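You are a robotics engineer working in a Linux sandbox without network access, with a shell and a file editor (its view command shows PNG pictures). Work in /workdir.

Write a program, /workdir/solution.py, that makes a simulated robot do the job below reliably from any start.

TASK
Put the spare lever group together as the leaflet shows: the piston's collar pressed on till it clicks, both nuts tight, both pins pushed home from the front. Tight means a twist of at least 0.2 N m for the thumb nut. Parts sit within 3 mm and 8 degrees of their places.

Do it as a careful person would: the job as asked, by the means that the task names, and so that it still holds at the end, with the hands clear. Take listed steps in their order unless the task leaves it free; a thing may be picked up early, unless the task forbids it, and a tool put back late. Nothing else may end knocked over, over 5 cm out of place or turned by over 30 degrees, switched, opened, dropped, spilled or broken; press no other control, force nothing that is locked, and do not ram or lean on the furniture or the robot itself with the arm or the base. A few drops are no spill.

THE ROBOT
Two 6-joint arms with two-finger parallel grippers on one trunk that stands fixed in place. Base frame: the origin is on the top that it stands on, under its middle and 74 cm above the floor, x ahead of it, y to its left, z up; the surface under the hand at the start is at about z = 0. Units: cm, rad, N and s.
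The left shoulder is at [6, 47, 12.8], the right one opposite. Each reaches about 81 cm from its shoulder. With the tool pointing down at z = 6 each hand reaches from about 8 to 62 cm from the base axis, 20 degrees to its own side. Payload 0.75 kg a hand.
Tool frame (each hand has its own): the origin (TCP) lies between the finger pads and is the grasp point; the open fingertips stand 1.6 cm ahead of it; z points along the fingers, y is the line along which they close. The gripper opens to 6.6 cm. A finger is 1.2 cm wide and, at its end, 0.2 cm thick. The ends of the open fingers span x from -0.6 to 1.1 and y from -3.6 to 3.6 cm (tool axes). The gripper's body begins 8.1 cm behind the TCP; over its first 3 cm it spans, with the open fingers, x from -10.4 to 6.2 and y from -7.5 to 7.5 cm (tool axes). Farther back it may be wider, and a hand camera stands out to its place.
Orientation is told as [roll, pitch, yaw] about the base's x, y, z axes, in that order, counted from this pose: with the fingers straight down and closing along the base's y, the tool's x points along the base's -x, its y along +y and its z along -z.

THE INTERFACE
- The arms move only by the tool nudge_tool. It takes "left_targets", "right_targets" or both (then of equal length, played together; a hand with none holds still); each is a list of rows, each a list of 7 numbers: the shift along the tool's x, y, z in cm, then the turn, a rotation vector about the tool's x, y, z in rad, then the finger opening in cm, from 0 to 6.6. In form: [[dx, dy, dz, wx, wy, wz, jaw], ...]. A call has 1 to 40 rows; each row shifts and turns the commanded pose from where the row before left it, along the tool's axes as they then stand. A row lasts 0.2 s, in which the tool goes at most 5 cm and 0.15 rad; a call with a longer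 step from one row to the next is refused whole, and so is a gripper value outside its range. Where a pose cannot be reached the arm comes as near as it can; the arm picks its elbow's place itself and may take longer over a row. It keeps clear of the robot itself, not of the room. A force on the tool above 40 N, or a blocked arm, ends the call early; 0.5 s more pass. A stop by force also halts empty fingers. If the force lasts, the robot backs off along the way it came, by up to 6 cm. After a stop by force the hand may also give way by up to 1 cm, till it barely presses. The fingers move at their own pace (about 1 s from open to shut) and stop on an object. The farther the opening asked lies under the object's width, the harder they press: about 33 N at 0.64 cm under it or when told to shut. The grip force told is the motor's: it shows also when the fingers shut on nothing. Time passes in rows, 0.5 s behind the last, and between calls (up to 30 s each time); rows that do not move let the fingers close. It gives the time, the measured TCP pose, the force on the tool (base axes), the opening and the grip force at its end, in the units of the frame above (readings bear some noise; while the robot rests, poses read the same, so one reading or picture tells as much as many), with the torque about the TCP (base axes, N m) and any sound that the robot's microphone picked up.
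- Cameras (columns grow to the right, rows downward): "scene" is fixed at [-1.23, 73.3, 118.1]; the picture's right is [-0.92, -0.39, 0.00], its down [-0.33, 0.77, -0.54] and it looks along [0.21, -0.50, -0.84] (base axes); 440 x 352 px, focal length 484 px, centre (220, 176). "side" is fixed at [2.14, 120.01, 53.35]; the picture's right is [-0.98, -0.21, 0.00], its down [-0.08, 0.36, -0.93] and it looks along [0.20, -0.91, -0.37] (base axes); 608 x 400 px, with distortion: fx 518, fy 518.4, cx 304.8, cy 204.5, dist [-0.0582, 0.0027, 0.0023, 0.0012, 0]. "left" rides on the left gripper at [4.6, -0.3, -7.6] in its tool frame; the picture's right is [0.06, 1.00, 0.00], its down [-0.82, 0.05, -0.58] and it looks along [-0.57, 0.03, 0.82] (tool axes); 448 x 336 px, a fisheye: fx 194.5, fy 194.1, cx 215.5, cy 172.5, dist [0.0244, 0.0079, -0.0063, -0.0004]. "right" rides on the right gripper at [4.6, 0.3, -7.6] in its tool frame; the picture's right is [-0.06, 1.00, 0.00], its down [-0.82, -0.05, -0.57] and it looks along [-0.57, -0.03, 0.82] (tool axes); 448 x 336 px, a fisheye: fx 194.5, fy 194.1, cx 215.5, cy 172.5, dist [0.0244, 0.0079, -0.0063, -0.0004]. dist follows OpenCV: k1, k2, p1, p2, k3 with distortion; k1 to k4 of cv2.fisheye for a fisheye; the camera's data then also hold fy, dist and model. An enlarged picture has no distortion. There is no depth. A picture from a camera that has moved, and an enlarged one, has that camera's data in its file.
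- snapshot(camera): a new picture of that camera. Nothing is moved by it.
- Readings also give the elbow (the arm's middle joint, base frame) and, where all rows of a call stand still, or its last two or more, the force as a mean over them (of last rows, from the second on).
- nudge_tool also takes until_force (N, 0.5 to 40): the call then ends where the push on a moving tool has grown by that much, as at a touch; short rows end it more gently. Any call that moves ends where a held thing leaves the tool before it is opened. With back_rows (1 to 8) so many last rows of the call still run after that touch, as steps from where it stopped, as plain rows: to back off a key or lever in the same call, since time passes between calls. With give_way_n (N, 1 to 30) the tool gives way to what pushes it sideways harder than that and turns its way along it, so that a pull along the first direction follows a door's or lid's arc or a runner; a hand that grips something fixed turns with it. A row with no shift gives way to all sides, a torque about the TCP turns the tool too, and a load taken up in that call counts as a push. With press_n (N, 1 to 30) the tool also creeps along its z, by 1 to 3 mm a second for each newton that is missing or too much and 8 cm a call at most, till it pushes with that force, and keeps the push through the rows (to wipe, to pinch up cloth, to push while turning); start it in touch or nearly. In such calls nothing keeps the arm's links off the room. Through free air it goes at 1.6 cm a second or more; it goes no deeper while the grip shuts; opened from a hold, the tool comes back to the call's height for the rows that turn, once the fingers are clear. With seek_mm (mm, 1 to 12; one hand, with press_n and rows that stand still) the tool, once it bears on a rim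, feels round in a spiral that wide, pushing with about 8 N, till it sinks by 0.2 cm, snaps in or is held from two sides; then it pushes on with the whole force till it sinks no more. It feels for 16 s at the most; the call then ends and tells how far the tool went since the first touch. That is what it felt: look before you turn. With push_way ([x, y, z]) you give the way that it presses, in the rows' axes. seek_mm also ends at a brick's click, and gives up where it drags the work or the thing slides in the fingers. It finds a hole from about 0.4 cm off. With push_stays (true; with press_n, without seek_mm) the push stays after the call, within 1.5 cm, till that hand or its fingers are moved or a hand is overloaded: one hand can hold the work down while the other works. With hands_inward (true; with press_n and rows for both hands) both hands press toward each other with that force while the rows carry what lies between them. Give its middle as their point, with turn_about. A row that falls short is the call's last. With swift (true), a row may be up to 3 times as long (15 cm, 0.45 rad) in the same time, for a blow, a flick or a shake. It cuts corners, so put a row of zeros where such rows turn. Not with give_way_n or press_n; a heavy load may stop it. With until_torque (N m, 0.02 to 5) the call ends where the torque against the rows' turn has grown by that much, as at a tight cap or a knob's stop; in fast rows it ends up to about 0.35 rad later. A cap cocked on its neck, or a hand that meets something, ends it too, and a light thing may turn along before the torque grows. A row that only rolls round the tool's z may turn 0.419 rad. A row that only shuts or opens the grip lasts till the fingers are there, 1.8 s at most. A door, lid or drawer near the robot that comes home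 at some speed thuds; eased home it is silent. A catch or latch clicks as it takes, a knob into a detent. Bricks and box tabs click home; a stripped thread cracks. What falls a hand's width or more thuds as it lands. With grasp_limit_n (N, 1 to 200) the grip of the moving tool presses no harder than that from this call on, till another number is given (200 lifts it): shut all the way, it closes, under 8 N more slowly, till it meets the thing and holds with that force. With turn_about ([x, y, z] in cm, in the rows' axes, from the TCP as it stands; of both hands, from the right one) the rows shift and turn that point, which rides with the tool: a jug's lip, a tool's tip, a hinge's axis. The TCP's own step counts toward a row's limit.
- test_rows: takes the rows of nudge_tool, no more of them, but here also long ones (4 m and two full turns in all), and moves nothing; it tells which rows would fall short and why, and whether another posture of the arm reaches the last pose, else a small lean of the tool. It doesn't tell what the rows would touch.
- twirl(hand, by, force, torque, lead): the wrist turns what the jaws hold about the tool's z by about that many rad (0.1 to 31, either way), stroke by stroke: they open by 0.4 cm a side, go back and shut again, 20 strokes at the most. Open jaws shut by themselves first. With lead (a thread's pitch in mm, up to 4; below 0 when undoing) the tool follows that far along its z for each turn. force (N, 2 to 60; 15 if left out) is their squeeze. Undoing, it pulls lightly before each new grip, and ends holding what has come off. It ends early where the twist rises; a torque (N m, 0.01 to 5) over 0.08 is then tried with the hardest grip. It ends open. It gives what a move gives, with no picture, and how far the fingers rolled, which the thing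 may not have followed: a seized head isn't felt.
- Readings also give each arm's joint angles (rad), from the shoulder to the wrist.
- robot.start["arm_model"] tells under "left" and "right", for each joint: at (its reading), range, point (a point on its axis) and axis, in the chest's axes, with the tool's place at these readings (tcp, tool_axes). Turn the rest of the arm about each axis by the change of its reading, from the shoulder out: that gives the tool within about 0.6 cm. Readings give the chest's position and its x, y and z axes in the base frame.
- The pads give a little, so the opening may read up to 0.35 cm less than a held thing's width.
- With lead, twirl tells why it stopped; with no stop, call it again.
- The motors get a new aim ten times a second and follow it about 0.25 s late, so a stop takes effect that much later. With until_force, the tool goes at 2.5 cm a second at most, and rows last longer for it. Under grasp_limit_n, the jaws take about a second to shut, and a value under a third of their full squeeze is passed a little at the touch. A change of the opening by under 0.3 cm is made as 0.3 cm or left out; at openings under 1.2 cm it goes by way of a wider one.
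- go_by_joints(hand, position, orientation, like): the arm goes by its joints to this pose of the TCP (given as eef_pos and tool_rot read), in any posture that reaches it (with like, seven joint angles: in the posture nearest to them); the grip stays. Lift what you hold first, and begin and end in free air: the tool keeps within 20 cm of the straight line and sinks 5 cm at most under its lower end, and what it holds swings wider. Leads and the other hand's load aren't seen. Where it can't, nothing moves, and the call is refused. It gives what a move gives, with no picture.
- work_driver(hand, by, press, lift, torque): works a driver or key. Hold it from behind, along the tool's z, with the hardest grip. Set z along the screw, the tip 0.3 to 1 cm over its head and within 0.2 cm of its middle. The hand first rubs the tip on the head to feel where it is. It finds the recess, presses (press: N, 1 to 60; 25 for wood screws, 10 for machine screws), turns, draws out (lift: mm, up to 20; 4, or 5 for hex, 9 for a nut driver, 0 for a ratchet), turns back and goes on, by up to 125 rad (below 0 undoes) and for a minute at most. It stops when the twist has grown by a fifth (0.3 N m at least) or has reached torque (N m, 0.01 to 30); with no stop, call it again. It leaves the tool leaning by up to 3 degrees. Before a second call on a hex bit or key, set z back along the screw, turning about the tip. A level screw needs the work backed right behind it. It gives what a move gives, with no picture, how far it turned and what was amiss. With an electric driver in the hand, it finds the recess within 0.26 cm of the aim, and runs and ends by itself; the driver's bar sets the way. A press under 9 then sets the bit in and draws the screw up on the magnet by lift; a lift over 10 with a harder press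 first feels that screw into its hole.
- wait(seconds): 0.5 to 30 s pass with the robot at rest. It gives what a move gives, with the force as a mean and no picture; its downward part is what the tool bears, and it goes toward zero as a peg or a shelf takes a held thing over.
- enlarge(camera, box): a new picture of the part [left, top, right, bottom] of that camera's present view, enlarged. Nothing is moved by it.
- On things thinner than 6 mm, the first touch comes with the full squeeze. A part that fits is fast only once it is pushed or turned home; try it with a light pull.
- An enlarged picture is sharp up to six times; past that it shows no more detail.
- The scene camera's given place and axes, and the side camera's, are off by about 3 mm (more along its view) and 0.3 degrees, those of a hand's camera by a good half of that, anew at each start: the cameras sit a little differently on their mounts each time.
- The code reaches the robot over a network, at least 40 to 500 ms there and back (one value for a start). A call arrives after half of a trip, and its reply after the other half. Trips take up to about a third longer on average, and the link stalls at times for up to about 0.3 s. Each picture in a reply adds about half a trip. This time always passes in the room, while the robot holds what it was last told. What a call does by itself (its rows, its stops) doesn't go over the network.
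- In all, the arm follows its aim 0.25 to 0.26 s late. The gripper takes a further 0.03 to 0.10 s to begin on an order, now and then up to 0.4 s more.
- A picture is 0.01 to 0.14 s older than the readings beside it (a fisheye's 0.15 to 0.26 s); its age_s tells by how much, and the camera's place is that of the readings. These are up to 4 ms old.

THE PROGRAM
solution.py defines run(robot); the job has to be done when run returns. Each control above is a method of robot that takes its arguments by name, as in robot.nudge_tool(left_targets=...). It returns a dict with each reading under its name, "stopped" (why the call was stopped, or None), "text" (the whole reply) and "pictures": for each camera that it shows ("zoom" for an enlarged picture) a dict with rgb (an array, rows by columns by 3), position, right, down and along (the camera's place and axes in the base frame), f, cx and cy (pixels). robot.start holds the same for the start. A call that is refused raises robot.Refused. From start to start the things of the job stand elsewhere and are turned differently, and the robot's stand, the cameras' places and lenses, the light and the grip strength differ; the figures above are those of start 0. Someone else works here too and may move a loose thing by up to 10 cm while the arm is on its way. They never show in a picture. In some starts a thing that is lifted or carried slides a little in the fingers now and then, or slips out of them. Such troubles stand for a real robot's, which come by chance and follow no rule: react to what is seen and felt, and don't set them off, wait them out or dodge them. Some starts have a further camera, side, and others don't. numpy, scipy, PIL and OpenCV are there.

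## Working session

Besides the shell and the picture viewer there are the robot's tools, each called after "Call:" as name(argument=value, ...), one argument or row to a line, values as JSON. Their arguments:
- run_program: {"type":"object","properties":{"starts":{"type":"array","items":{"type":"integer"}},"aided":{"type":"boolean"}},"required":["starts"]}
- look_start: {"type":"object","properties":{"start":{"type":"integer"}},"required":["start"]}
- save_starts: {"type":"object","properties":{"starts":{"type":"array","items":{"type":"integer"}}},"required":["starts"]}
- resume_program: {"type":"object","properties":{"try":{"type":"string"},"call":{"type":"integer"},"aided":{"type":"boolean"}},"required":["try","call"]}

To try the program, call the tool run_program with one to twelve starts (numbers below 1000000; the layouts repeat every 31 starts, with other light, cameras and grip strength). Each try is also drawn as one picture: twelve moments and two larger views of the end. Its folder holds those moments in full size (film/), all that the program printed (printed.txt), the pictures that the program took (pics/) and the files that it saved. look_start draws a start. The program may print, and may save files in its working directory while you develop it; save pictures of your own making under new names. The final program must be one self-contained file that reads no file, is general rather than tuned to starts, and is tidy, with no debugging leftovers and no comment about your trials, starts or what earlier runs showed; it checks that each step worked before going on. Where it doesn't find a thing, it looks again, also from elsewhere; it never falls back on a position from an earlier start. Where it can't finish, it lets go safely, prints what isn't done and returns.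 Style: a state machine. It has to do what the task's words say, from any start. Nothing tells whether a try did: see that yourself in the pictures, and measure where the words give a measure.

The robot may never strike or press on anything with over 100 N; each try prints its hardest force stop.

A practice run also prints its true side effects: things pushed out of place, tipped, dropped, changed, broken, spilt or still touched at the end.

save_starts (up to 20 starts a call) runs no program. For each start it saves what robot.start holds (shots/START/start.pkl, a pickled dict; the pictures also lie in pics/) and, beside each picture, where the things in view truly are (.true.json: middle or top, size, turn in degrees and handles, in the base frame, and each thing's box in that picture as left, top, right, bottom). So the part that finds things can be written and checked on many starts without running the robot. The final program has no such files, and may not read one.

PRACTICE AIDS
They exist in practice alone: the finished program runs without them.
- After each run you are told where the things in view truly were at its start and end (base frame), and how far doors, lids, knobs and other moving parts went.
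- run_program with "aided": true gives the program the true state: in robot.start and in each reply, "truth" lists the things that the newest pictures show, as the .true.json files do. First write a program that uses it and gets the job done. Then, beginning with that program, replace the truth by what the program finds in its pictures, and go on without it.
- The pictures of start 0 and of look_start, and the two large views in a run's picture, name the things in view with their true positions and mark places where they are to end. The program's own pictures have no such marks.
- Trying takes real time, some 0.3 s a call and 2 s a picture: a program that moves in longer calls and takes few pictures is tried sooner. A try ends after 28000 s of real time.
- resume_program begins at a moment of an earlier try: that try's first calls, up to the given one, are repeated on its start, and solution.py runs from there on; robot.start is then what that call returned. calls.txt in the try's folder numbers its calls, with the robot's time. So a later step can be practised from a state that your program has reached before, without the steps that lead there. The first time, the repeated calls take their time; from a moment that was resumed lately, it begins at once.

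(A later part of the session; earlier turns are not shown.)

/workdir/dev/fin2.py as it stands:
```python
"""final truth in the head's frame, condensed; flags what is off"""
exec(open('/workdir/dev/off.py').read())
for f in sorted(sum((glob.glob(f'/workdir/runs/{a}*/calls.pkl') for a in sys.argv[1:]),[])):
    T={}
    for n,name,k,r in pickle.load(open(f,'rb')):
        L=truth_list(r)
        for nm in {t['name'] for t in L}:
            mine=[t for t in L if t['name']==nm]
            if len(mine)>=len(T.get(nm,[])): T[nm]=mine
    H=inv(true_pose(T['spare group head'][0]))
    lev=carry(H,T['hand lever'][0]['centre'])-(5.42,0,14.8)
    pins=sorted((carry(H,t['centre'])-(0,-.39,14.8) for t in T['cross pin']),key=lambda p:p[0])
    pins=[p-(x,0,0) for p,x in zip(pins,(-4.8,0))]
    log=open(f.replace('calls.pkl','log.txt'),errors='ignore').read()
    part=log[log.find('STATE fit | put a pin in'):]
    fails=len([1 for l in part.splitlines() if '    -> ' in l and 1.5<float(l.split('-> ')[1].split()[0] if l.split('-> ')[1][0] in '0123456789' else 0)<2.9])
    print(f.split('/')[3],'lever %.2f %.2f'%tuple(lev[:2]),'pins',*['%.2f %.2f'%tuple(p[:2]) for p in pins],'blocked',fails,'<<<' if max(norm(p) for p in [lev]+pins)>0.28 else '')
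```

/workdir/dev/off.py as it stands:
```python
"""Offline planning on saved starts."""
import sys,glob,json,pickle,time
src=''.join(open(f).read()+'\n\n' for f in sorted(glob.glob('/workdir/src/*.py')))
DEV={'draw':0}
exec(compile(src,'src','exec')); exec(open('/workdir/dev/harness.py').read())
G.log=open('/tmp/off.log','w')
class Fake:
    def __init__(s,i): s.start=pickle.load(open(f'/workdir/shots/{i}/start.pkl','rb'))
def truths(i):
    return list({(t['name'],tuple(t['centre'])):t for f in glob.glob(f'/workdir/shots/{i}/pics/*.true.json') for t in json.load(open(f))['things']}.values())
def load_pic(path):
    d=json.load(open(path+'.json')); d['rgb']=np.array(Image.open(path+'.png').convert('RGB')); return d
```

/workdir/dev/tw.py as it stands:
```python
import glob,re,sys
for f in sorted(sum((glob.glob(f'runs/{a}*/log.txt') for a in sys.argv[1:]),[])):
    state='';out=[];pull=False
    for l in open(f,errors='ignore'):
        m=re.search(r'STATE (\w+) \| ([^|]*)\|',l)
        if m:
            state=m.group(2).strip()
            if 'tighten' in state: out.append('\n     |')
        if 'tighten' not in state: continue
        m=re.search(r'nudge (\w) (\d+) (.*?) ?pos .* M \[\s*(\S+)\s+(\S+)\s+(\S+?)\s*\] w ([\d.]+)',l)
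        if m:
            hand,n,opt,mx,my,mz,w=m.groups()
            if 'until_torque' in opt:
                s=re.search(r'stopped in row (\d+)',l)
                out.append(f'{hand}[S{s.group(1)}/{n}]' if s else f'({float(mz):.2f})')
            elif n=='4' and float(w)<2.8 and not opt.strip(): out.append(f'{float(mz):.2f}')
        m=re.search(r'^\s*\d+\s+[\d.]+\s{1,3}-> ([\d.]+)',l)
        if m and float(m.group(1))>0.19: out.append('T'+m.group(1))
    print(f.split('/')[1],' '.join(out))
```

```bash
cd /workdir; python3 dev/fin2.py 064; python3 dev/tw.py 064 | grep -o -E "^064_start[0-9]+|T0\.[0-9]+$" | tr '\n' ' '; python3 dev/push.py 064 | tail -14 | head -4; for s in 212 213 218; do n=$(grep -a "grip on the seal" runs/064_start$s/log.txt | awk '{print $1}'); awk -v n=$n '$1>=n-2 && $1<=n+16' runs/064_start$s/log.txt | grep -a -E "nudge|STATE|see|PRINT" | cut -c1-170| head -22; done
```

```text
064_start212 lever 0.08 0.08 pins 0.08 0.02 0.12 0.01 blocked 0 
064_start213 lever 0.08 -0.02 pins 0.01 -0.07 0.02 -0.12 blocked 0 
064_start214 lever 0.08 0.05 pins 0.08 -0.01 0.08 0.03 blocked 0 
064_start215 lever 0.08 0.10 pins 0.10 0.09 0.10 0.09 blocked 0 
064_start216 lever 0.08 0.17 pins 0.04 -0.04 0.07 0.03 blocked 0 
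064_start217 lever -0.12 0.12 pins 0.00 0.04 -0.09 0.02 blocked 0 
064_start218 lever -0.03 0.19 pins -0.00 -0.05 -0.02 0.05 blocked 2 
064_start219 lever -0.01 -0.07 pins -0.02 0.07 0.04 -0.06 blocked 0 
064_start220 lever 0.08 -0.03 pins -0.01 -0.16 0.09 -0.14 blocked 0 
064_start221 lever -0.02 0.12 pins -0.03 -0.10 0.02 -0.04 blocked 0 
064_start222 lever 0.03 0.10 pins 0.01 -0.09 0.03 0.01 blocked 0 
064_start223 lever 0.01 0.22 pins -0.00 -0.03 0.07 0.01 blocked 0 
064_start212 T0.36 064_start213 T0.37 064_start214 T0.33 064_start215 T0.39 064_start216 T0.33 064_start217 T0.34 064_start218 T0.37 064_start219 T0.35 064_start220 T0.38 064_start221 T0.37 064_start222 T0.37 064_start223 T0.34 064_start216 post [0.12] out 0.09
064_start218 post [0.15] out 0.10
064_start222 post [0.08] out 0.10
24 -0.3761343563096226 0.034999999999999996 0.024664414311581236 0.021354859441680567 0.046315434816348894 [ 0 24]
 171  236.7    . nudge l 4  pos [15.54 12.    1.69] F [ 0.1 -0.4  3.3] M [0.18 0.07 0.04] w 6.2 0.0  
 172  237.6   . nudge l 1  pos [15.54 12.05  1.68] F [ 0.4  3.3 -1.3] M [-0.18 -0.06 -0.02] w 6.2 0.1  
 173  240.3   . nudge l 1 {'grasp_limit_n': 4.0} pos [15.48 11.98  1.69] F [ 0.6 -2.1 -0.3] M [ 0.11 -0.04 -0.01] w 4.19 1.1  
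 173  240.3  PRINT Trouble while trying to put the first seal on: the grip on the seal is 4.19 cm wide
 173  240.3  STATE recover | put the first seal on | real 257 cpu 36
 174  241.8   . nudge l 3 {'grasp_limit_n': 200} pos [15.44 12.    1.71] F [-0.9  3.7 -1.3] M [-0.16 -0.09  0.  ] w 4.96 0.1  
 175  243.9    . nudge l 7  pos [15.51 11.98  5.75] F [-0.2  0.  -5. ] M [-0.2  -0.09 -0.03] w 4.96 0.1  
 175  243.9  STATE fetch | put the first seal on | real 259 cpu 36
 176  245.1   . nudge l 1  pos [15.55 11.95  5.94] F [-0.6  0.3 -4.8] M [-0.13 -0.04 -0.02] w 6.17 0.2  
 178  246.4     . nudge l 2  pos [15.66 11.97  7.38] F [-0.6  0.  -5.7] M [-0.16 -0.09 -0.05] w 6.17 0.0  
 179  246.4      see seal OK score 0.62 n 781 chi 5.3 off [-0.19 -0.03  0.03] [-0.6 -0.3 -0.2] sd 0.11 err [ 0.28 -0.46 -0.04] tilt 0.1/0 yaw -0.0/94.0 cpu 0.1
 180  248.9   . nudge l 7  pos [15.31 11.94  2.83] F [ 0.5 -0.5  4.6] M [0.15 0.04 0.07] w 6.17 0.2  
 181  248.9      see seal OK score 0.56 n 900 chi 1.8 off [ 0.07 -0.01 -0.03] [-0.7  0.1  0. ] sd 0.11 err [ 0.32 -0.41 -0.04] tilt 0.2/0 yaw 0.0/94.0 cpu 0.3
 182  250.6   . nudge l 2  pos [15.46 11.96  2.82] F [-0.3  0.9 -2.6] M [-0.17  0.02  0.03] w 6.17 0.1  
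 183  251.8    . nudge l 3  pos [15.48 11.95  2.27] F [ 0.1 -1.6  3. ] M [ 0.15  0.04 -0.01] w 6.17 0.0  
 184  253.1    . nudge l 3  pos [15.48 12.    1.73] F [ 0.7 -0.8  3.4] M [ 0.18 -0.03 -0.04] w 6.17 0.0  
 185  254.2   . nudge l 1  pos [15.49 12.01  1.71] F [ 1.3 -2.2 -0.3] M [0.12 0.09 0.07] w 6.17 0.1  
 186  256.3   . nudge l 1 {'grasp_limit_n': 4.0} pos [15.52 12.04  1.73] F [ 0.5  2.4 -0.3] M [-0.16 -0.09 -0.04] w 4.4 2.9  
 187  258.0   . nudge l 5  pos [15.54 12.08  4.51] F [-0.9 -0.3 -6.4] M [-0.15 -0.02 -0.02] w 4.4 2.9  
 188  258.0     see seal OK score 0.49 n 900 chi 3.9 off [-0.    0.05 -0.19] [ 1.3 -0.2  1.4] sd 0.13 err [ 0.25 -0.39  0.12] tilt 1.2/0 yaw -76.1/94.0 cpu 0.3
 188  258.0  STATE fit | put the first seal on | real 266 cpu 37
 189  263.1     . nudge l 19  pos [34.59  7.28 20.56] F [-7.9 11.5 -5.7] M [-0.16 -0.04  0.01] w 4.4 2.6  
 258  354.9    . nudge l 3  pos [16.4  16.78  2.03] F [ 0.4 -1.3  4. ] M [ 0.15  0.07 -0.08] w 6.18 0.1  
 259  355.8   . nudge l 1  pos [16.36 16.79  2.01] F [ 0.1  1.1 -1. ] M [ 0.02 -0.03 -0.07] w 6.18 0.1  
 260  358.4   . nudge l 1 {'grasp_limit_n': 4.0} pos [16.36 16.75  2.04] F [0.2 1.2 1.4] M [ 0.06 -0.06  0.04] w 4.19 9.6  
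 260  358.4  PRINT Trouble while trying to put the second seal on: the grip on the seal is 4.19 cm wide
 260  358.4  STATE recover | put the second seal on | real 321 cpu 44
 261  359.9   . nudge l 3 {'grasp_limit_n': 200} pos [16.39 16.75  2.05] F [-0.9  0.1 -0.5] M [-0.03 -0.1   0.02] w 4.94 0.2  
 262  361.9    . nudge l 7  pos [16.33 16.66  6.09] F [ 0.1  0.7 -6.5] M [-0.16 -0.1   0.02] w 4.94 0.0  
 262  361.9  STATE fetch | put the second seal on | real 322 cpu 44
 263  364.1   . nudge l 1  pos [16.31 16.61  6.14] F [ 1.  -1.2  0.5] M [ 0.13  0.   -0.03] w 6.14 0.0  
 265  365.4     . nudge l 2  pos [16.47 16.79  7.63] F [-0.1  0.2 -6.3] M [-0.16 -0.06  0.03] w 6.14 0.1  
 266  365.4      see seal OK score 0.71 n 763 chi 0.9 off [-0.06 -0.01 -0.  ] [-0.5 -0.1 -0.1] sd 0.11 err [ 0.2  -0.08 -0.03] tilt 0.1/0 yaw -0.0/-165.0 cpu 0.1
 267  367.8   . nudge l 7  pos [16.24 16.8   3.07] F [ 2.1 -0.3  4.1] M [ 0.15  0.1  -0.06] w 6.14 0.0  
 268  367.8      see seal OK score 0.65 n 900 chi 0.2 off [0.02 0.01 0.02] [-0.2 -0.1 -0.1] sd 0.11 err [ 0.21 -0.1  -0.03] tilt 0.1/0 yaw -0.0/-165.0 cpu 0.2
 269  369.2   . nudge l 2  pos [16.34 16.78  3.17] F [ 0.2 -1.4 -5.9] M [-0.15 -0.09  0.05] w 6.14 0.0  
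 270  370.5    . nudge l 3  pos [16.35 16.73  2.65] F [ 2.2 -1.6  4.3] M [ 0.15  0.09 -0.01] w 6.14 0.1  
 271  371.8    . nudge l 3  pos [16.35 16.76  2.01] F [ 0.6 -1.6  4.4] M [ 0.15  0.08 -0.03] w 6.14 0.1  
 272  372.6   . nudge l 1  pos [16.31 16.81  2.  ] F [-0.6 -0.7 -2.9] M [-0.14 -0.08  0.07] w 6.14 0.0  
 273  374.9   . nudge l 1 {'grasp_limit_n': 4.0} pos [16.36 16.77  2.02] F [-0.5 -0.9  0.2] M [-0.15 -0.14  0.05] w 4.35 10.3  
 274  376.6   . nudge l 5  pos [16.45 16.8   4.65] F [-0.9  0.5 -6.1] M [-0.15 -0.09  0.05] w 4.32 4.3  
 275  376.6     see seal OK score 0.61 n 900 chi 3.5 off [-0.    0.05 -0.11] [ 0.4 -1.4  1.2] sd 0.13 err [ 0.21 -0.04  0.11] tilt 0.3/0 yaw -106.3/-165.0 cpu 0.3
 275  376.6  STATE fit | put the second seal on | real 330 cpu 45
 276  382.3     . nudge l 22  pos [34.22 -0.24 20.81] F [-5.2  8.8 -3. ] M [0.15 0.12 0.01] w 4.32 4.3  
 171  196.3    . nudge l 3  pos [41.95 11.96  1.71] F [ 1.6 -0.9  2.9] M [0.19 0.15 0.02] w 6.19 0.0  
 172  197.1   . nudge l 1  pos [41.92 11.96  1.8 ] F [-5.6  4.2 -1.7] M [-0.11 -0.18 -0.02] w 6.19 0.0  
 173  199.5   . nudge l 1 {'grasp_limit_n': 4.0} pos [41.99 11.87  1.82] F [ 1.9 -1.7  0. ] M [-0.02  0.1   0.01] w 4.18 12.1  
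 173  199.5  PRINT Trouble while trying to put the first seal on: the grip on the seal is 4.18 cm wide
 173  199.5  STATE recover | put the first seal on | real 243 cpu 29
 174  200.7   . nudge l 3 {'grasp_limit_n': 200} pos [41.98 11.86  1.83] F [-2.1  0.4 -0.9] M [-0.09 -0.22 -0.05] w 4.93 0.0  
 175  202.7    . nudge l 7  pos [42.04 11.88  5.88] F [-0.4 -1.4 -4.8] M [-0.16 -0.16 -0.03] w 4.93 0.1  
 175  202.7  STATE fetch | put the first seal on | real 245 cpu 29
 176  203.7   . nudge l 1  pos [42.08 11.86  6.02] F [ 2.2 -3.7 -4.2] M [-0.08 -0.08  0.03] w 6.26 0.0  
 178  204.7     . nudge l 2  pos [41.95 12.03  7.51] F [ 0.3 -0.7 -5.5] M [-0.17 -0.14 -0.02] w 6.26 0.0  
 179  204.7      see seal OK score 0.75 n 779 chi 0.9 off [-0.02 -0.02 -0.  ] [-0.5 -0.  -0. ] sd 0.11 err [ 0.1  -0.31 -0.04] tilt 0.1/0 yaw 0.0/-152.0 cpu 0.1
 180  206.9   . nudge l 7  pos [41.98 11.98  2.95] F [ 0.8 -0.9  3.6] M [0.17 0.23 0.06] w 6.26 0.0  
 181  206.9      see seal OK score 0.63 n 900 chi 1.1 off [0.02 0.01 0.  ] [-0.7 -0.  -0. ] sd 0.11 err [ 0.11 -0.29 -0.04] tilt 0.2/0 yaw 0.0/-152.0 cpu 0.2
 182  208.4    . nudge l 3  pos [41.86 12.04  2.29] F [-0.2 -0.5  2.5] M [0.21 0.09 0.01] w 6.26 0.0  
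 183  209.6    . nudge l 3  pos [41.84 12.09  1.6 ] F [-2.1  1.7  2.1] M [0.09 0.03 0.  ] w 6.26 0.1  
 184  210.3   . nudge l 1  pos [41.83 12.05  1.55] F [ 3.3 -3.7 -0.7] M [0.15 0.16 0.  ] w 6.26 0.1  
 185  212.3   . nudge l 1 {'grasp_limit_n': 4.0} pos [41.91 12.06  1.58] F [ 2.8 -3.9  0.3] M [0.19 0.13 0.03] w 4.49 3.0  
 186  213.9   . nudge l 5  pos [41.96 12.    4.39] F [ 1.  -1.1 -5.3] M [-0.17 -0.17 -0.01] w 4.49 2.9  
 187  213.9     see seal OK score 0.61 n 900 chi 0.2 off [ 0.    0.05 -0.02] [-0.3  0.1  0.2] sd 0.13 err [ 0.09 -0.35  0.01] tilt 0.4/0 yaw -45.3/-152.0 cpu 0.4
 187  213.9  STATE fit | put the first seal on | real 253 cpu 30
 188  221.2     . nudge l 31  pos [27.51 12.99 21.25] F [ 5.7 -9.5  2.9] M [0.04 0.06 0.03] w 4.49 3.0  
```

```bash
cd /workdir && ls && ls src dev && wc -l src/*.py solution.py && ls runs | tail -30
```

```text
dev
pics
runs
shots
solution.py
src
start0
dev:
ab.py
ab2.py
ba0.py
base0.py
build.py
c1.py
c2.py
c3.py
c4.py
c5.py
cl.py
clean_0310.py
clean_0500.py
e2.py
e3.py
e4.py
e5.py
ed.py
em1.py
em2.py
expl.py
f1.py
fb.py
fin.py
fin2.py
fr1.py
fr2.py
fr3.py
fr4.py
fr5.py
fr6.py
fr7.py
fr8.py
g1.py
gridview.py
harness.py
kin0.py
lay.py
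lev.py
lg.sh
lint.py
lq.sh
lv.py
models_p.py
mont.py
n1.py
nuts.py
off.py
p1.py
pa.py
push.py
rv.py
s1.py
s2.py
s3.py
s4.py
s5.py
s6.py
s7.py
s8.py
s9.py
sb.py
smoke.py
tb.py
tools.py
tr.py
tw.py
x1.py
x11.py
x2.py
x3.py
x4.py
x5.py
x6.py
x7.py
x8.py
x9.py

src:
a_geom.py
b_shapes.py
c_parts.py
d_vision.py
e_belief.py
f_arms.py
g_plan.py
h_moves.py
h_views.py
i_cell.py
i_find.py
j_hands.py
k_fit.py
l_job.py
   110 src/a_geom.py
   152 src/b_shapes.py
   225 src/c_parts.py
   195 src/d_vision.py
   132 src/e_belief.py
   213 src/f_arms.py
   226 src/g_plan.py
   167 src/h_moves.py
   166 src/h_views.py
   216 src/i_cell.py
   199 src/i_find.py
   267 src/j_hands.py
   297 src/k_fit.py
   207 src/l_job.py
  2983 solution.py
  5755 total
060_start160
060_start161
060_start162
060_start182
061_start154
062_start154
063_start200
063_start201
063_start202
063_start203
063_start204
063_start205
063_start206
063_start207
063_start208
063_start209
063_start210
063_start211
064_start212
064_start213
064_start214
064_start215
064_start216
064_start217
064_start218
064_start219
064_start220
064_start221
064_start222
064_start223
```

```bash
cd /workdir && cat src/l_job.py
```

```text
# ---------------------------------------------------------------- the job

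TRIES_A_STEP = 7
EASY_REACH = 59.7
SEATED_WITHIN = 0.3, math.radians(6)


class Step:
    """A step of the leaflet: a part to bring to its place, or an `action` on a part that is there."""

    def __init__(self, text, thing, place=None, guides=(), action=None):
        self.text, self.thing, self.place, self.guides, self.action = text, thing, place, list(guides), action
        self.done, self.troubles, self.relays, self.shunned = False, 0, 0, []


class Job:
    """The state machine: each state does its work and gives the next state."""

    def __init__(self, robot):
        self.cell = cell = Fitter(robot)
        head, board, liner, piston = (cell.add(kind) for kind in (HEAD, BOARD, LINER, PISTON))
        low_seal, high_seal, collar, spacer, *nuts = (cell.add(kind) for kind in (SEAL, SEAL, COLLAR, SPACER, NUT, NUT))
        cover, lever, *pins = stocked = [cell.add(kind) for kind, _ in ON_BOARD]
        for thing, (kind, pose) in zip(stocked, ON_BOARD):
            berth = Place(board, pose, 2.9, axis=FRONT) if kind is PIN else None
            thing.put(pose, spread(0.06, 0.03, 0.006, 0.008), board, berth)
        self.head, self.piston, on_rod = head, piston, [head, piston]

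        def seat(text, thing, guides, z, *way_in):
            return Step(text, thing, Place(head, shift(z=z), *way_in), guides)

        self.steps = [
            seat("put the liner in", liner, [head], 3.2, 6.5, 1.15, [5.92]),
            seat("put the piston in", piston, [head], 3.0, 7.2, 0.05, [6.6]),
            seat("put the first seal on", low_seal, on_rod, 3.8, 12.6, 5.75, [12.0, 5.8]),
            seat("put the spacer ring on", spacer, on_rod, 4.6, 11.8, 4.9, [11.2, 5.0]),
            seat("put the second seal on", high_seal, on_rod, 5.4, 11.0, 4.15, [10.4, 4.2]),
            seat("put the collar on", collar, on_rod, 6.2, 10.2, 4.4, [9.6, 7.8]),
            Step("press the collar till it clicks", collar, action=partial(cell.press_collar, collar, piston)),
            seat("put the cover on", cover, on_rod, 9.6, 6.8, 1.85, [6.2, 1.92])]
        for nut, y in zip(nuts, (STUD_Y, -STUD_Y)):
            self.steps += [Step("start a thumb nut", nut, Place(head, shift(0, y, 11.3), 1.2, 0.7), [head]),
                           Step("run a thumb nut down", nut, action=partial(self.turn_nut, nut, cell.run_down))]
        self.steps += [Step("tighten a thumb nut", nut, action=partial(self.turn_nut, nut, cell.tighten))
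                       for nut in reversed(nuts)]
        self.steps += [Step("turn the piston rod into line", piston, action=partial(cell.square_piston, piston)),
                       Step("put the lever on", lever, Place(head, shift(0.08, 0, PIVOT_Z), 2.6, 0.05, [1.8]), on_rod)]
        self.steps += [Step("put a pin in", pin, PinHole(lever, x, slides=x == POST_X), [lever, head])
                       for pin, x in zip(pins, (POST_X, 0.0))]
        self.steps += [Step("push a pin home", pin, action=partial(cell.push_pin, pin)) for pin in reversed(pins)]
        self.step, self.move, self.state = self.steps[0], None, self.survey

    def run(self):
        while self.state:
            try:
                self.state = self.state()
            except Exception as trouble:
                print(f"Trouble while trying to {self.step.text}: {trouble}")
                self.step.troubles += 1
                self.state = {self.give_up: self.finish, self.finish: None}.get(self.state, self.recover)
        undone = [step.text for step in self.steps if not step.done]
        print("Not done: " + "; ".join(undone) if undone else "The lever group is put together.")

    def survey(self):
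        self.cell.survey()
        return self.draw_closer

    def draw_closer(self):
        if self.head.found and min(norm((self.head.pose[:3, 3] - arm.shoulder)[:2]) for arm in self.cell.arms) > EASY_REACH:
            self.cell.draw_closer(self.head)
        return self.choose

    def choose(self):
        cell = self.cell
        for step in self.steps:
            step.done &= step.thing.berth is not None
        if all(step.done for step in self.steps):
            return self.finish
        self.step = step = next(step for step in self.steps if not step.done)
        if max(step.troubles, step.relays) >= TRIES_A_STEP:
            return self.give_up
        if cell.missing():
            return self.search
        if step.action:
            return self.fasten
        if step.thing.berth is step.place:
            return self.check
        return self.fit if any(arm.held for arm in cell.arms) else self.fetch

    def search(self):
        self.cell.search()
        for thing in self.cell.missing():
            thing.may_have_fallen = True
        if self.cell.missing():
            raise Trouble("not found: " + ", ".join(thing.kind.name for thing in self.cell.missing()))
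        return self.choose

    def fetch(self):
        cell, thing = self.cell, self.step.thing
        cell.reckon_with(thing.kind.kg)
        move = first_move(thing, self.step.place, cell.rooms(thing), self.step.shunned)
        if move is None:
            return self.make_room
        self.move = move
        cell.take(thing, move)
        return self.fit

    def make_room(self):
        """There is no grip for the step's part; take a loose part that is near it away."""
        cell, thing = self.cell, self.step.thing
        loose = [t for t in cell.things if t is not thing and t.kind in ALIKE and not t.holder]
        for other in sorted(loose, key=lambda t: norm(t.middle() - thing.middle())):
            move = move_away(other, thing.middle(), cell.rooms(other))
            if move:
                self.move = move
                cell.take(other, move)
                return self.fit
        raise Trouble(f"no grip for the {thing.kind.name}")

    def fit(self):
        cell, step, arm, place = self.cell, self.step, self.move.arm, self.move.place
        thing, home = arm.held, place is step.place
        turn = cell.bring(arm, place, step.guides if home else [])
        if home and thing.kind is NUT:
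            cell.start_nut(arm, place, turn)
        cell.let_go(arm, place, turn)
        if home:
            return self.check
        step.relays += 1
        cell.sight(arm, thing)
        return self.choose

    def check(self):
        """See or feel that the part is in its place; if it is not, it is taken again from where it is."""
        cell, step, arm = self.cell, self.step, self.move.arm
        thing, kind = step.thing, step.thing.kind
        if kind is COVER:
            arm, height = cell.press_cover(thing, self.piston)
            step.done = abs(height) < 0.35
            if not step.done:
                thing.put(shift(z=height) @ thing.pose, spread(0.2, 0.3, 0.08, 0.06), thing.holder, thing.berth)
                cell.look(arm, [thing])
        elif kind is PIN:
            cell.doubt_after_push(step.place)
            cell.sight_all(arm, step.guides[::-1])
            step.done = cell.gauge_pin(arm, thing) < 0.8 and step.place.slid() < 0.55
        elif kind in STACKED:
            cameras = [arm.camera, cell.other(arm).camera, *cell.fixed_cameras]
            step.done = any(cell.sees_stacked(camera, thing) for camera in cameras)
            if not step.done:
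                thing.lose([thing.whereabouts(), thing.taken_from])
                raise Trouble(f"the {kind.name} is not seen in the liner")
        else:
            seat = thing.pose
            cell.belief.loosen(thing, spread(0.15 * (kind is LEVER), 0.3, 0.02, 0.02))
            if not cell.look(arm, [*step.guides[:1], thing])[-1]:
                cell.sight(arm, thing)
            off = gap(seat, thing.pose)
            thing.correct(np.r_[UP * max(0.0, -off[2]), 0, 0, 0])
            step.done = max(norm(off[:2]), off[2]) < SEATED_WITHIN[0] and norm(off[3:5]) < SEATED_WITHIN[1]
        if not step.done:
            return self.take_again()
        return self.choose

    def take_again(self):
        print(f"The {self.step.thing.kind.name} is not in its place; taking it again.")
        self.step.troubles += 1
        return self.fetch if self.step.troubles < TRIES_A_STEP else self.give_up

    def fasten(self):
        self.step.action()
        self.step.done = True
        return self.choose

    def turn_nut(self, nut, how):
        strokes = self.cell.grasp_nut(nut)
        how(strokes)
        self.cell.withdraw(strokes.arm, [nut])

    def recover(self):
        """Get both hands into free air; a part that keeps giving trouble is set down and gripped anew."""
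        cell = self.cell
        if self.step.troubles > TRIES_A_STEP + 2:
            return self.give_up
        if self.move and self.step.troubles > 1:
            self.step.shunned.append(self.move)
        for arm in cell.arms:
            cell.check_load(arm, self.move and self.move.place)
            cell.retreat(arm)
            thing = arm.held
            if thing and self.step.troubles % 2 == 0 and cell.set_down(arm):
                cell.sight(arm, thing)
        return self.survey if cell.clutter is Unsurveyed else self.choose

    def give_up(self):
        for arm in self.cell.arms:
            if arm.held:
                self.cell.set_down(arm, anyhow=True)
        return self.finish

    def finish(self):
        for arm in self.cell.arms:
            self.cell.park(arm)


def run(robot):
    Job(robot).run()
```

```bash
cd /workdir && cat src/j_hands.py
```

```text
# ---------------------------------------------------------------- taking, carrying and setting down

SOFT_GRIP_N = 4.0
LOAD_SAG = (0, 0.3, 0.25, 0, 0.15, 0)
LEADS = {PIN: (0, 0, 2.5), LEVER: (POST_X / 2, 0, -0.8)}  # the point of a part that goes in first
AIMS_ASIDE = 0.13 * np.array([(0, 0), (0, 0), (0, 1), (0, -1), (1, 0), (-1, 0)])  # of one try after the other at a gate


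def slip(pose, slide, swing):
    """The covariance of a held part's pose if it slides between the fingers, and swings about the line between them."""
    lever = lever_to(pose[:3, 3], PINCH - 0.3 * UP)
    return lever @ np.diag([slide, slide / 6, slide, swing / 4, swing, swing / 4]) ** 2 @ lever.T


class Hands(Finder):
    """The cell with the skills that all parts need."""

    def rooms(self, thing):
        return {arm: self.room(arm, [thing], alone=True) for arm in self.arms}

    def reckon_with(self, kg):
        for arm in self.arms:
            arm.payload = kg

    def look(self, arm, things, points=None, least=0.36):
        """Measure things in one picture from the hand; gives a fit or None for each."""
        if points is None:
            points = np.vstack([carry(t.world(), HEAD_TOP) if t.kind is HEAD else t.points() for t in things])
        picture = self.picture(arm.camera, points, 190 if things[0].kind is NUT else 90)
        return [self.measure(picture, arm.camera, thing, least) for thing in things]

    def sight(self, arm, thing):
        """Measure a thing that is about to be handled; if it is not near where it was, it is lost."""
        turn_shows = thing.kind.symmetry > 0 or not (thing.berth or stands_up(thing.world()))
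        for across, least in ((0.1, 0.36), (1.0, 0.5)):
            self.belief.loosen(thing, spread(across, 0, 0, 0.1 * across * turn_shows))
            if self.look(arm, [thing], least=least)[0]:
                return
        if thing.berth and self.is_hidden(arm.camera, thing):
            raise Trouble(f"the {thing.kind.name} is hidden")
        thing.lose()
        raise Trouble(f"the {thing.kind.name} is not where it was")

    def sight_all(self, arm, things):
        for thing, fit in zip(things, self.look(arm, things)):
            if fit is None:
                self.sight(arm, thing)

    def look_at_load(self, arm, guides=()):
        """See how the part lies in the fingers now; the first of the `guides` has to be seen too."""
        self.belief.loosen(arm.held, slip(arm.held.pose, 0.06, 0.015))
        fits = self.look(arm, [arm.held, *guides])
        if fits[0] is None and not self.find_load(arm):
            raise Trouble(f"the {arm.held.kind.name} is not seen in the hand")
        if guides and fits[1] is None and not self.is_hidden(arm.camera, guides[0]):
            self.sight(arm, guides[0])

    def find_load(self, arm):
        """Look for a held part that has slid or swung far in the fingers."""
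        thing, camera = arm.held, arm.camera
        poses = [shift(*PINCH) @ frame(rot_y(a)) @ shift(*-PINCH) @ thing.pose for a in np.arange(-4, 5) * 0.17]
        picture = self.picture(camera, carry(arm.world(), np.vstack([carry(pose, thing.kind.points) for pose in poses])))
        axes, blockers = in_axes(camera.pose[:3, :3].T), self.blockers(camera, thing)
        fits = [locate(picture, thing.body(), inv(camera.pose) @ pose, axes @ slip(pose, 0.35, 0.07) @ axes.T, blockers, tries=2)
                for pose in poses]
        best = max((fit for fit in fits if fit and fit.count >= 20), key=lambda fit: fit.score, default=None)
        if best is None or best.score < 0.42:
            return False
        pose = camera.pose @ best.pose
        thing.put(pose, slip(pose, 0.2, 0.05), arm)
        return self.look(arm, [thing])[0] is not None

    def approach(self, arm, goal):
        """Travel to a posture just above the parts, with the other arm out of the way."""
        self.park(self.other(arm))
        self.travel(arm, goal, self.check_table)

    def take(self, thing, move):
        """Come down on a part, looking at it till it is seen to lie still, grip it and lift it into free air."""
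        arm, grip, kind, berth = move.arm, move.grip, thing.kind, thing.berth
        room = self.room(arm, [thing], alone=True)

        def tool():
            return thing.world() @ move.take.turn @ grip.pose

        def back():
            return way_off(kind, thing.world(), grip, berth)

        self.set_jaw(arm, wide_for(grip))
        self.approach(arm, (way_out(arm, tool(), back(), arm.jaw, room, rise=4.0) or move.take.way)[-1])
        if thing.holder:
            self.sight(arm, thing.holder)
        self.sight(arm, thing)
        if kind is PISTON and not berth:
            self.sight_tongue(arm.camera, thing)
        for _ in range(5):
            self.settle(arm, shift(*back()) @ tool(), tolerance=0.3, slack=0.5, tries=2, speed=1.2)
            before = thing.middle()
            self.sight(arm, thing)
            if norm(thing.middle() - before) < 0.3:
                break
        self.settle(arm, shift(*back()) @ tool(), way=-unit(back()), tolerance=0.12, slack=0.4)
        arm.lane = unit(back())
        if self.ease(arm, tool(), 0.9) > 0.35:
            raise Trouble(f"the fingers met something beside the {kind.name}")
        self.settle(arm, tool(), tolerance=0.16, slack=0.17, tries=2)
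        out = back()
        self.play(arm, arm.rows_to_rest())
        self.set_jaw(arm, 0.0, grasp_limit_n=SOFT_GRIP_N if kind is SEAL or kind is PIN and berth else 200)
        if not -0.6 < arm.width - grip.width < 0.3:
            raise Trouble(f"the grip on the {kind.name} is {arm.width:.2f} cm wide")
        pose, thing.taken_from = inv(arm.world()) @ thing.world() @ move.take.turn, thing.whereabouts()
        pose[1, 3] = inv(grip.pose)[1, 3]
        thing.put(pose, slip(pose, 0.1, 0.03) + spread(0.04, 0.04, 0.012, 0.015), arm)
        arm.held, arm.grip_width = thing, max(arm.width, grip.width)
        arm.doubt_aim(LOAD_SAG)
        if kind is PIN and berth:
            self.draw_out(arm, berth, move.take.turn)
            out = arm.lane = UP
        way = way_out(arm, arm.world(), out, arm.width, room, self.load_of(arm))
        if way is None:
            raise Trouble(f"no way to lift the {kind.name}")
        self.drive(arm, way[1:], 0.8)
        self.look_at_load(arm)

    def draw_out(self, arm, berth, turn):
        """Pull the lightly held pin from its hole bit by bit; if it binds and its holder follows, put it back."""
        pin, way, start = arm.held, berth.way(), arm.world()
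        for pull in (1.0, 2.0, 3.3):
            self.ease(arm, shift(*way * pull - UP * 0.02) @ start, 0.55)
            self.belief.loosen(pin, slip(pin.pose, 0.1, 0.05))
            self.doubt_place(berth, 0.5)
            picture = self.picture(arm.camera, np.vstack([pin.points(), carry(berth.world(), CUBE * 3.5)]))
            holder_seen = self.measure(picture, arm.camera, berth.holder, 0.45)
            self.measure(picture, arm.camera, pin)
            if not holder_seen or (pin.world() - berth.world())[:3, 3] @ way < pull - 0.65:
                self.ease(arm, start, 0.55)
                self.doubt_place(berth, 0.5)
                self.let_go(arm, berth, turn)
                raise Trouble("the pin does not come out")
        self.play(arm, arm.rows_to_rest() + [STILL] * 3, grasp_limit_n=200)

    def bring(self, arm, place, guides=()):
        """Carry the held part to the start of its way in, and through each gate; gives the turn that it has there."""
        thing, kind = arm.held, arm.held.kind
        stand, drop = stand_with_load(arm, place, self.room(arm, alone=True), 30.0)
        if stand is None:
            raise Trouble(f"the {kind.name} cannot be brought to its place in this grip")

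        def tool(distance, aside=(0, 0)):
            return shift(*turn_onto(UP, place.way()) @ (*aside, 0)) @ place.world(distance) @ stand.turn @ inv(thing.pose)

        def lead():
            return carry(thing.pose, LEADS.get(kind, (0, 0, 0)))

        def reaches(goal, step, within):
            return self.miss(arm, goal, lead(), -place.way())[1] < 0.15 or self.ease(arm, goal, step, lead()) < within

        def passes(gate, end, aside):
            self.look_at_load(arm, guides)
            self.settle(arm, tool(gate + 0.35, aside), lead(), -place.way())
            for distance in place.bends():
                self.ease(arm, tool(distance, aside), 0.7, lead())
            if reaches(tool(max(gate - 0.65, end), aside), 1.2, 0.3) and reaches(tool(end, aside), 0.9, 0.5):
                return True
            self.ease(arm, tool(min(gate + 1.2, place.back)), 1.2, lead())
            self.belief.loosen(thing, slip(thing.pose, 0.1, 0.04))
            self.doubt_after_push(place)
            return False

        self.approach(arm, stand.way[-1])
        self.doubt_place(place)
        self.look_at_load(arm, guides)
        self.settle(arm, tool(place.back), lead(), -place.way(), tolerance=0.25, slack=0.3, tries=2, speed=1.0)
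        arm.lane = place.way()
        for gate, end in zip(place.gates, [gate + 0.6 for gate in place.gates[1:]] + [drop]):
            if not any(passes(gate, end, aside) for aside in AIMS_ASIDE):
                raise Trouble(f"the {kind.name} does not go in")
        if not place.gates:
            reaches(tool(drop), 0.8, 0.5)
        return stand.turn

    def doubt_place(self, place, slid=0.1):
        """What a place stands on may have slid a little."""
        base = place.holder
        while base and base.holder:
            base = base.holder
        if base:
            self.belief.loosen(base, spread(slid, 0, 0, 0.08 * slid))

    def doubt_after_push(self, place):
        self.doubt_place(place)
        if place.slides:
            self.belief.loosen(place.holder, np.diag([0.2 + 0.5 * abs(place.slid()), 0, 0, 0, 0, 0]) ** 2)

    def let_go(self, arm, place, turn):
        """Open the fingers a little, and draw the hand back into free air."""
        thing = arm.held
        self.play(arm, arm.rows_to_rest())
        self.set_jaw(arm, loose_for(arm.grip_width), rows=3, grasp_limit_n=200)
        arm.held = None
        self.reckon_with(0.0)
        arm.doubt_aim(LOAD_SAG)
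        if place.holder:
            thing.put(place.pose @ turn, spread(0.05, 0.05, 0.005, 0.02), place.holder, place)
        else:
            thing.put(place.pose @ turn, spread(0.3, 0.02, 0.003, 0.05))
        self.withdraw(arm, [thing])

    def set_down(self, arm, anyhow=False):
        """Set the held part down on a free spot in its pose of rest, or `anyhow` as it hangs; tells whether it was."""
        thing, room = arm.held, self.room(arm, alone=True)
        with suppress(Trouble):
            self.look_at_load(arm)
        hanging = frame(DOWNWARD) @ thing.pose
        hanging[:3, 3] -= carry(hanging, thing.kind.points).min(0)
        for rest, limit in itertools.product([rest_of(thing.kind)] + [hanging] * anyhow, (2.0, 30.0)):
            for spot in free_spots(thing.kind, rest, room, thing.middle()[:2])[::7]:
                stand, drop = stand_with_load(arm, spot, room, limit)
                if stand:
                    self.approach(arm, stand.way[-1])
                    self.ease(arm, spot.world(drop) @ stand.turn @ inv(thing.pose), 0.9)
                    self.let_go(arm, spot, stand.turn)
                    return True
        return False

    def withdraw(self, arm, near):
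        """Back off the way the hand came till it is past the things that it is `near`, then go up into free air."""
        load, axis, room = self.load_of(arm), arm.lane, self.room(arm, near)
        ends = (carry(arm.world(), np.vstack([load, finger_points(arm.width)])) @ axis).min()
        past = max([0.5] + [(t.points() @ axis).max() - ends + 0.6 for t in near])
        past = past if axis[2] > 0.9 else min(past, 3.3)
        for distance in (past, 0.6 * past, 0.3 * past, 0.3):
            way = way_out(arm, arm.world(), axis * distance, arm.width, room, load, rise=2.0)
            if way:
                arm.lane = UP
                return self.drive(arm, way[1:], 1.0)
        raise Trouble(f"no way out for the {arm.name} hand")

    def retreat(self, arm):
        """Get the hand into free air from wherever it was stopped."""
        free = clearance(arm, arm.q, arm.width, self.room(arm), self.load_of(arm)) > FREE_AIR - 0.5
        if free and lowest(arm, arm.q, NO_LOAD) > 8 and (arm.held or arm.jaw > 0):
            return
        if not arm.held and arm.jaw < JAW_MAX:
            self.set_jaw(arm, arm.width + 0.8, rows=3, grasp_limit_n=200)
        hand = carry(arm.world(), np.vstack([self.load_of(arm), finger_points(arm.width)]))
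        near = [t for t in self.things if t.placed and t is not arm.held
                and Room(t.solids(), table=False).distance(hand).min() < 0.6]
        try:
            self.withdraw(arm, near)
        except Trouble:
            self.play(arm, [[*map(float, arm.world()[2, :3]), 0.0, 0.0, 0.0]] * 6)
            arm.forget_aim()
            arm.lane = UP

    def check_load(self, arm, place):
        """If the fingers have shut, the part has gone on into the `place` that it was entering, or else it is lost."""
        thing = arm.held
        if not thing or self.attempt(arm, [STILL] * 3) or arm.width > arm.grip_width - (1.5 if thing.kind is SEAL else 0.5):
            return
        arm.held, M, rest = None, thing.world(), rest_of(thing.kind)
        below = flat(M[0, 3], M[1, 3], 0, yaw_of(M @ inv(rest))) @ rest
        thing.put(place.pose, spread(0.05, 0.05, 0.005, 0.02), place.holder, place if place.holder else None)
        if not place.has_entered(M):
            over_place, thing.may_have_fallen = norm((M - place.world())[:2, 3]) < 1.5, True
            thing.lose([thing.taken_from, (below, None, None)] + [thing.whereabouts()] * int(over_place))
```

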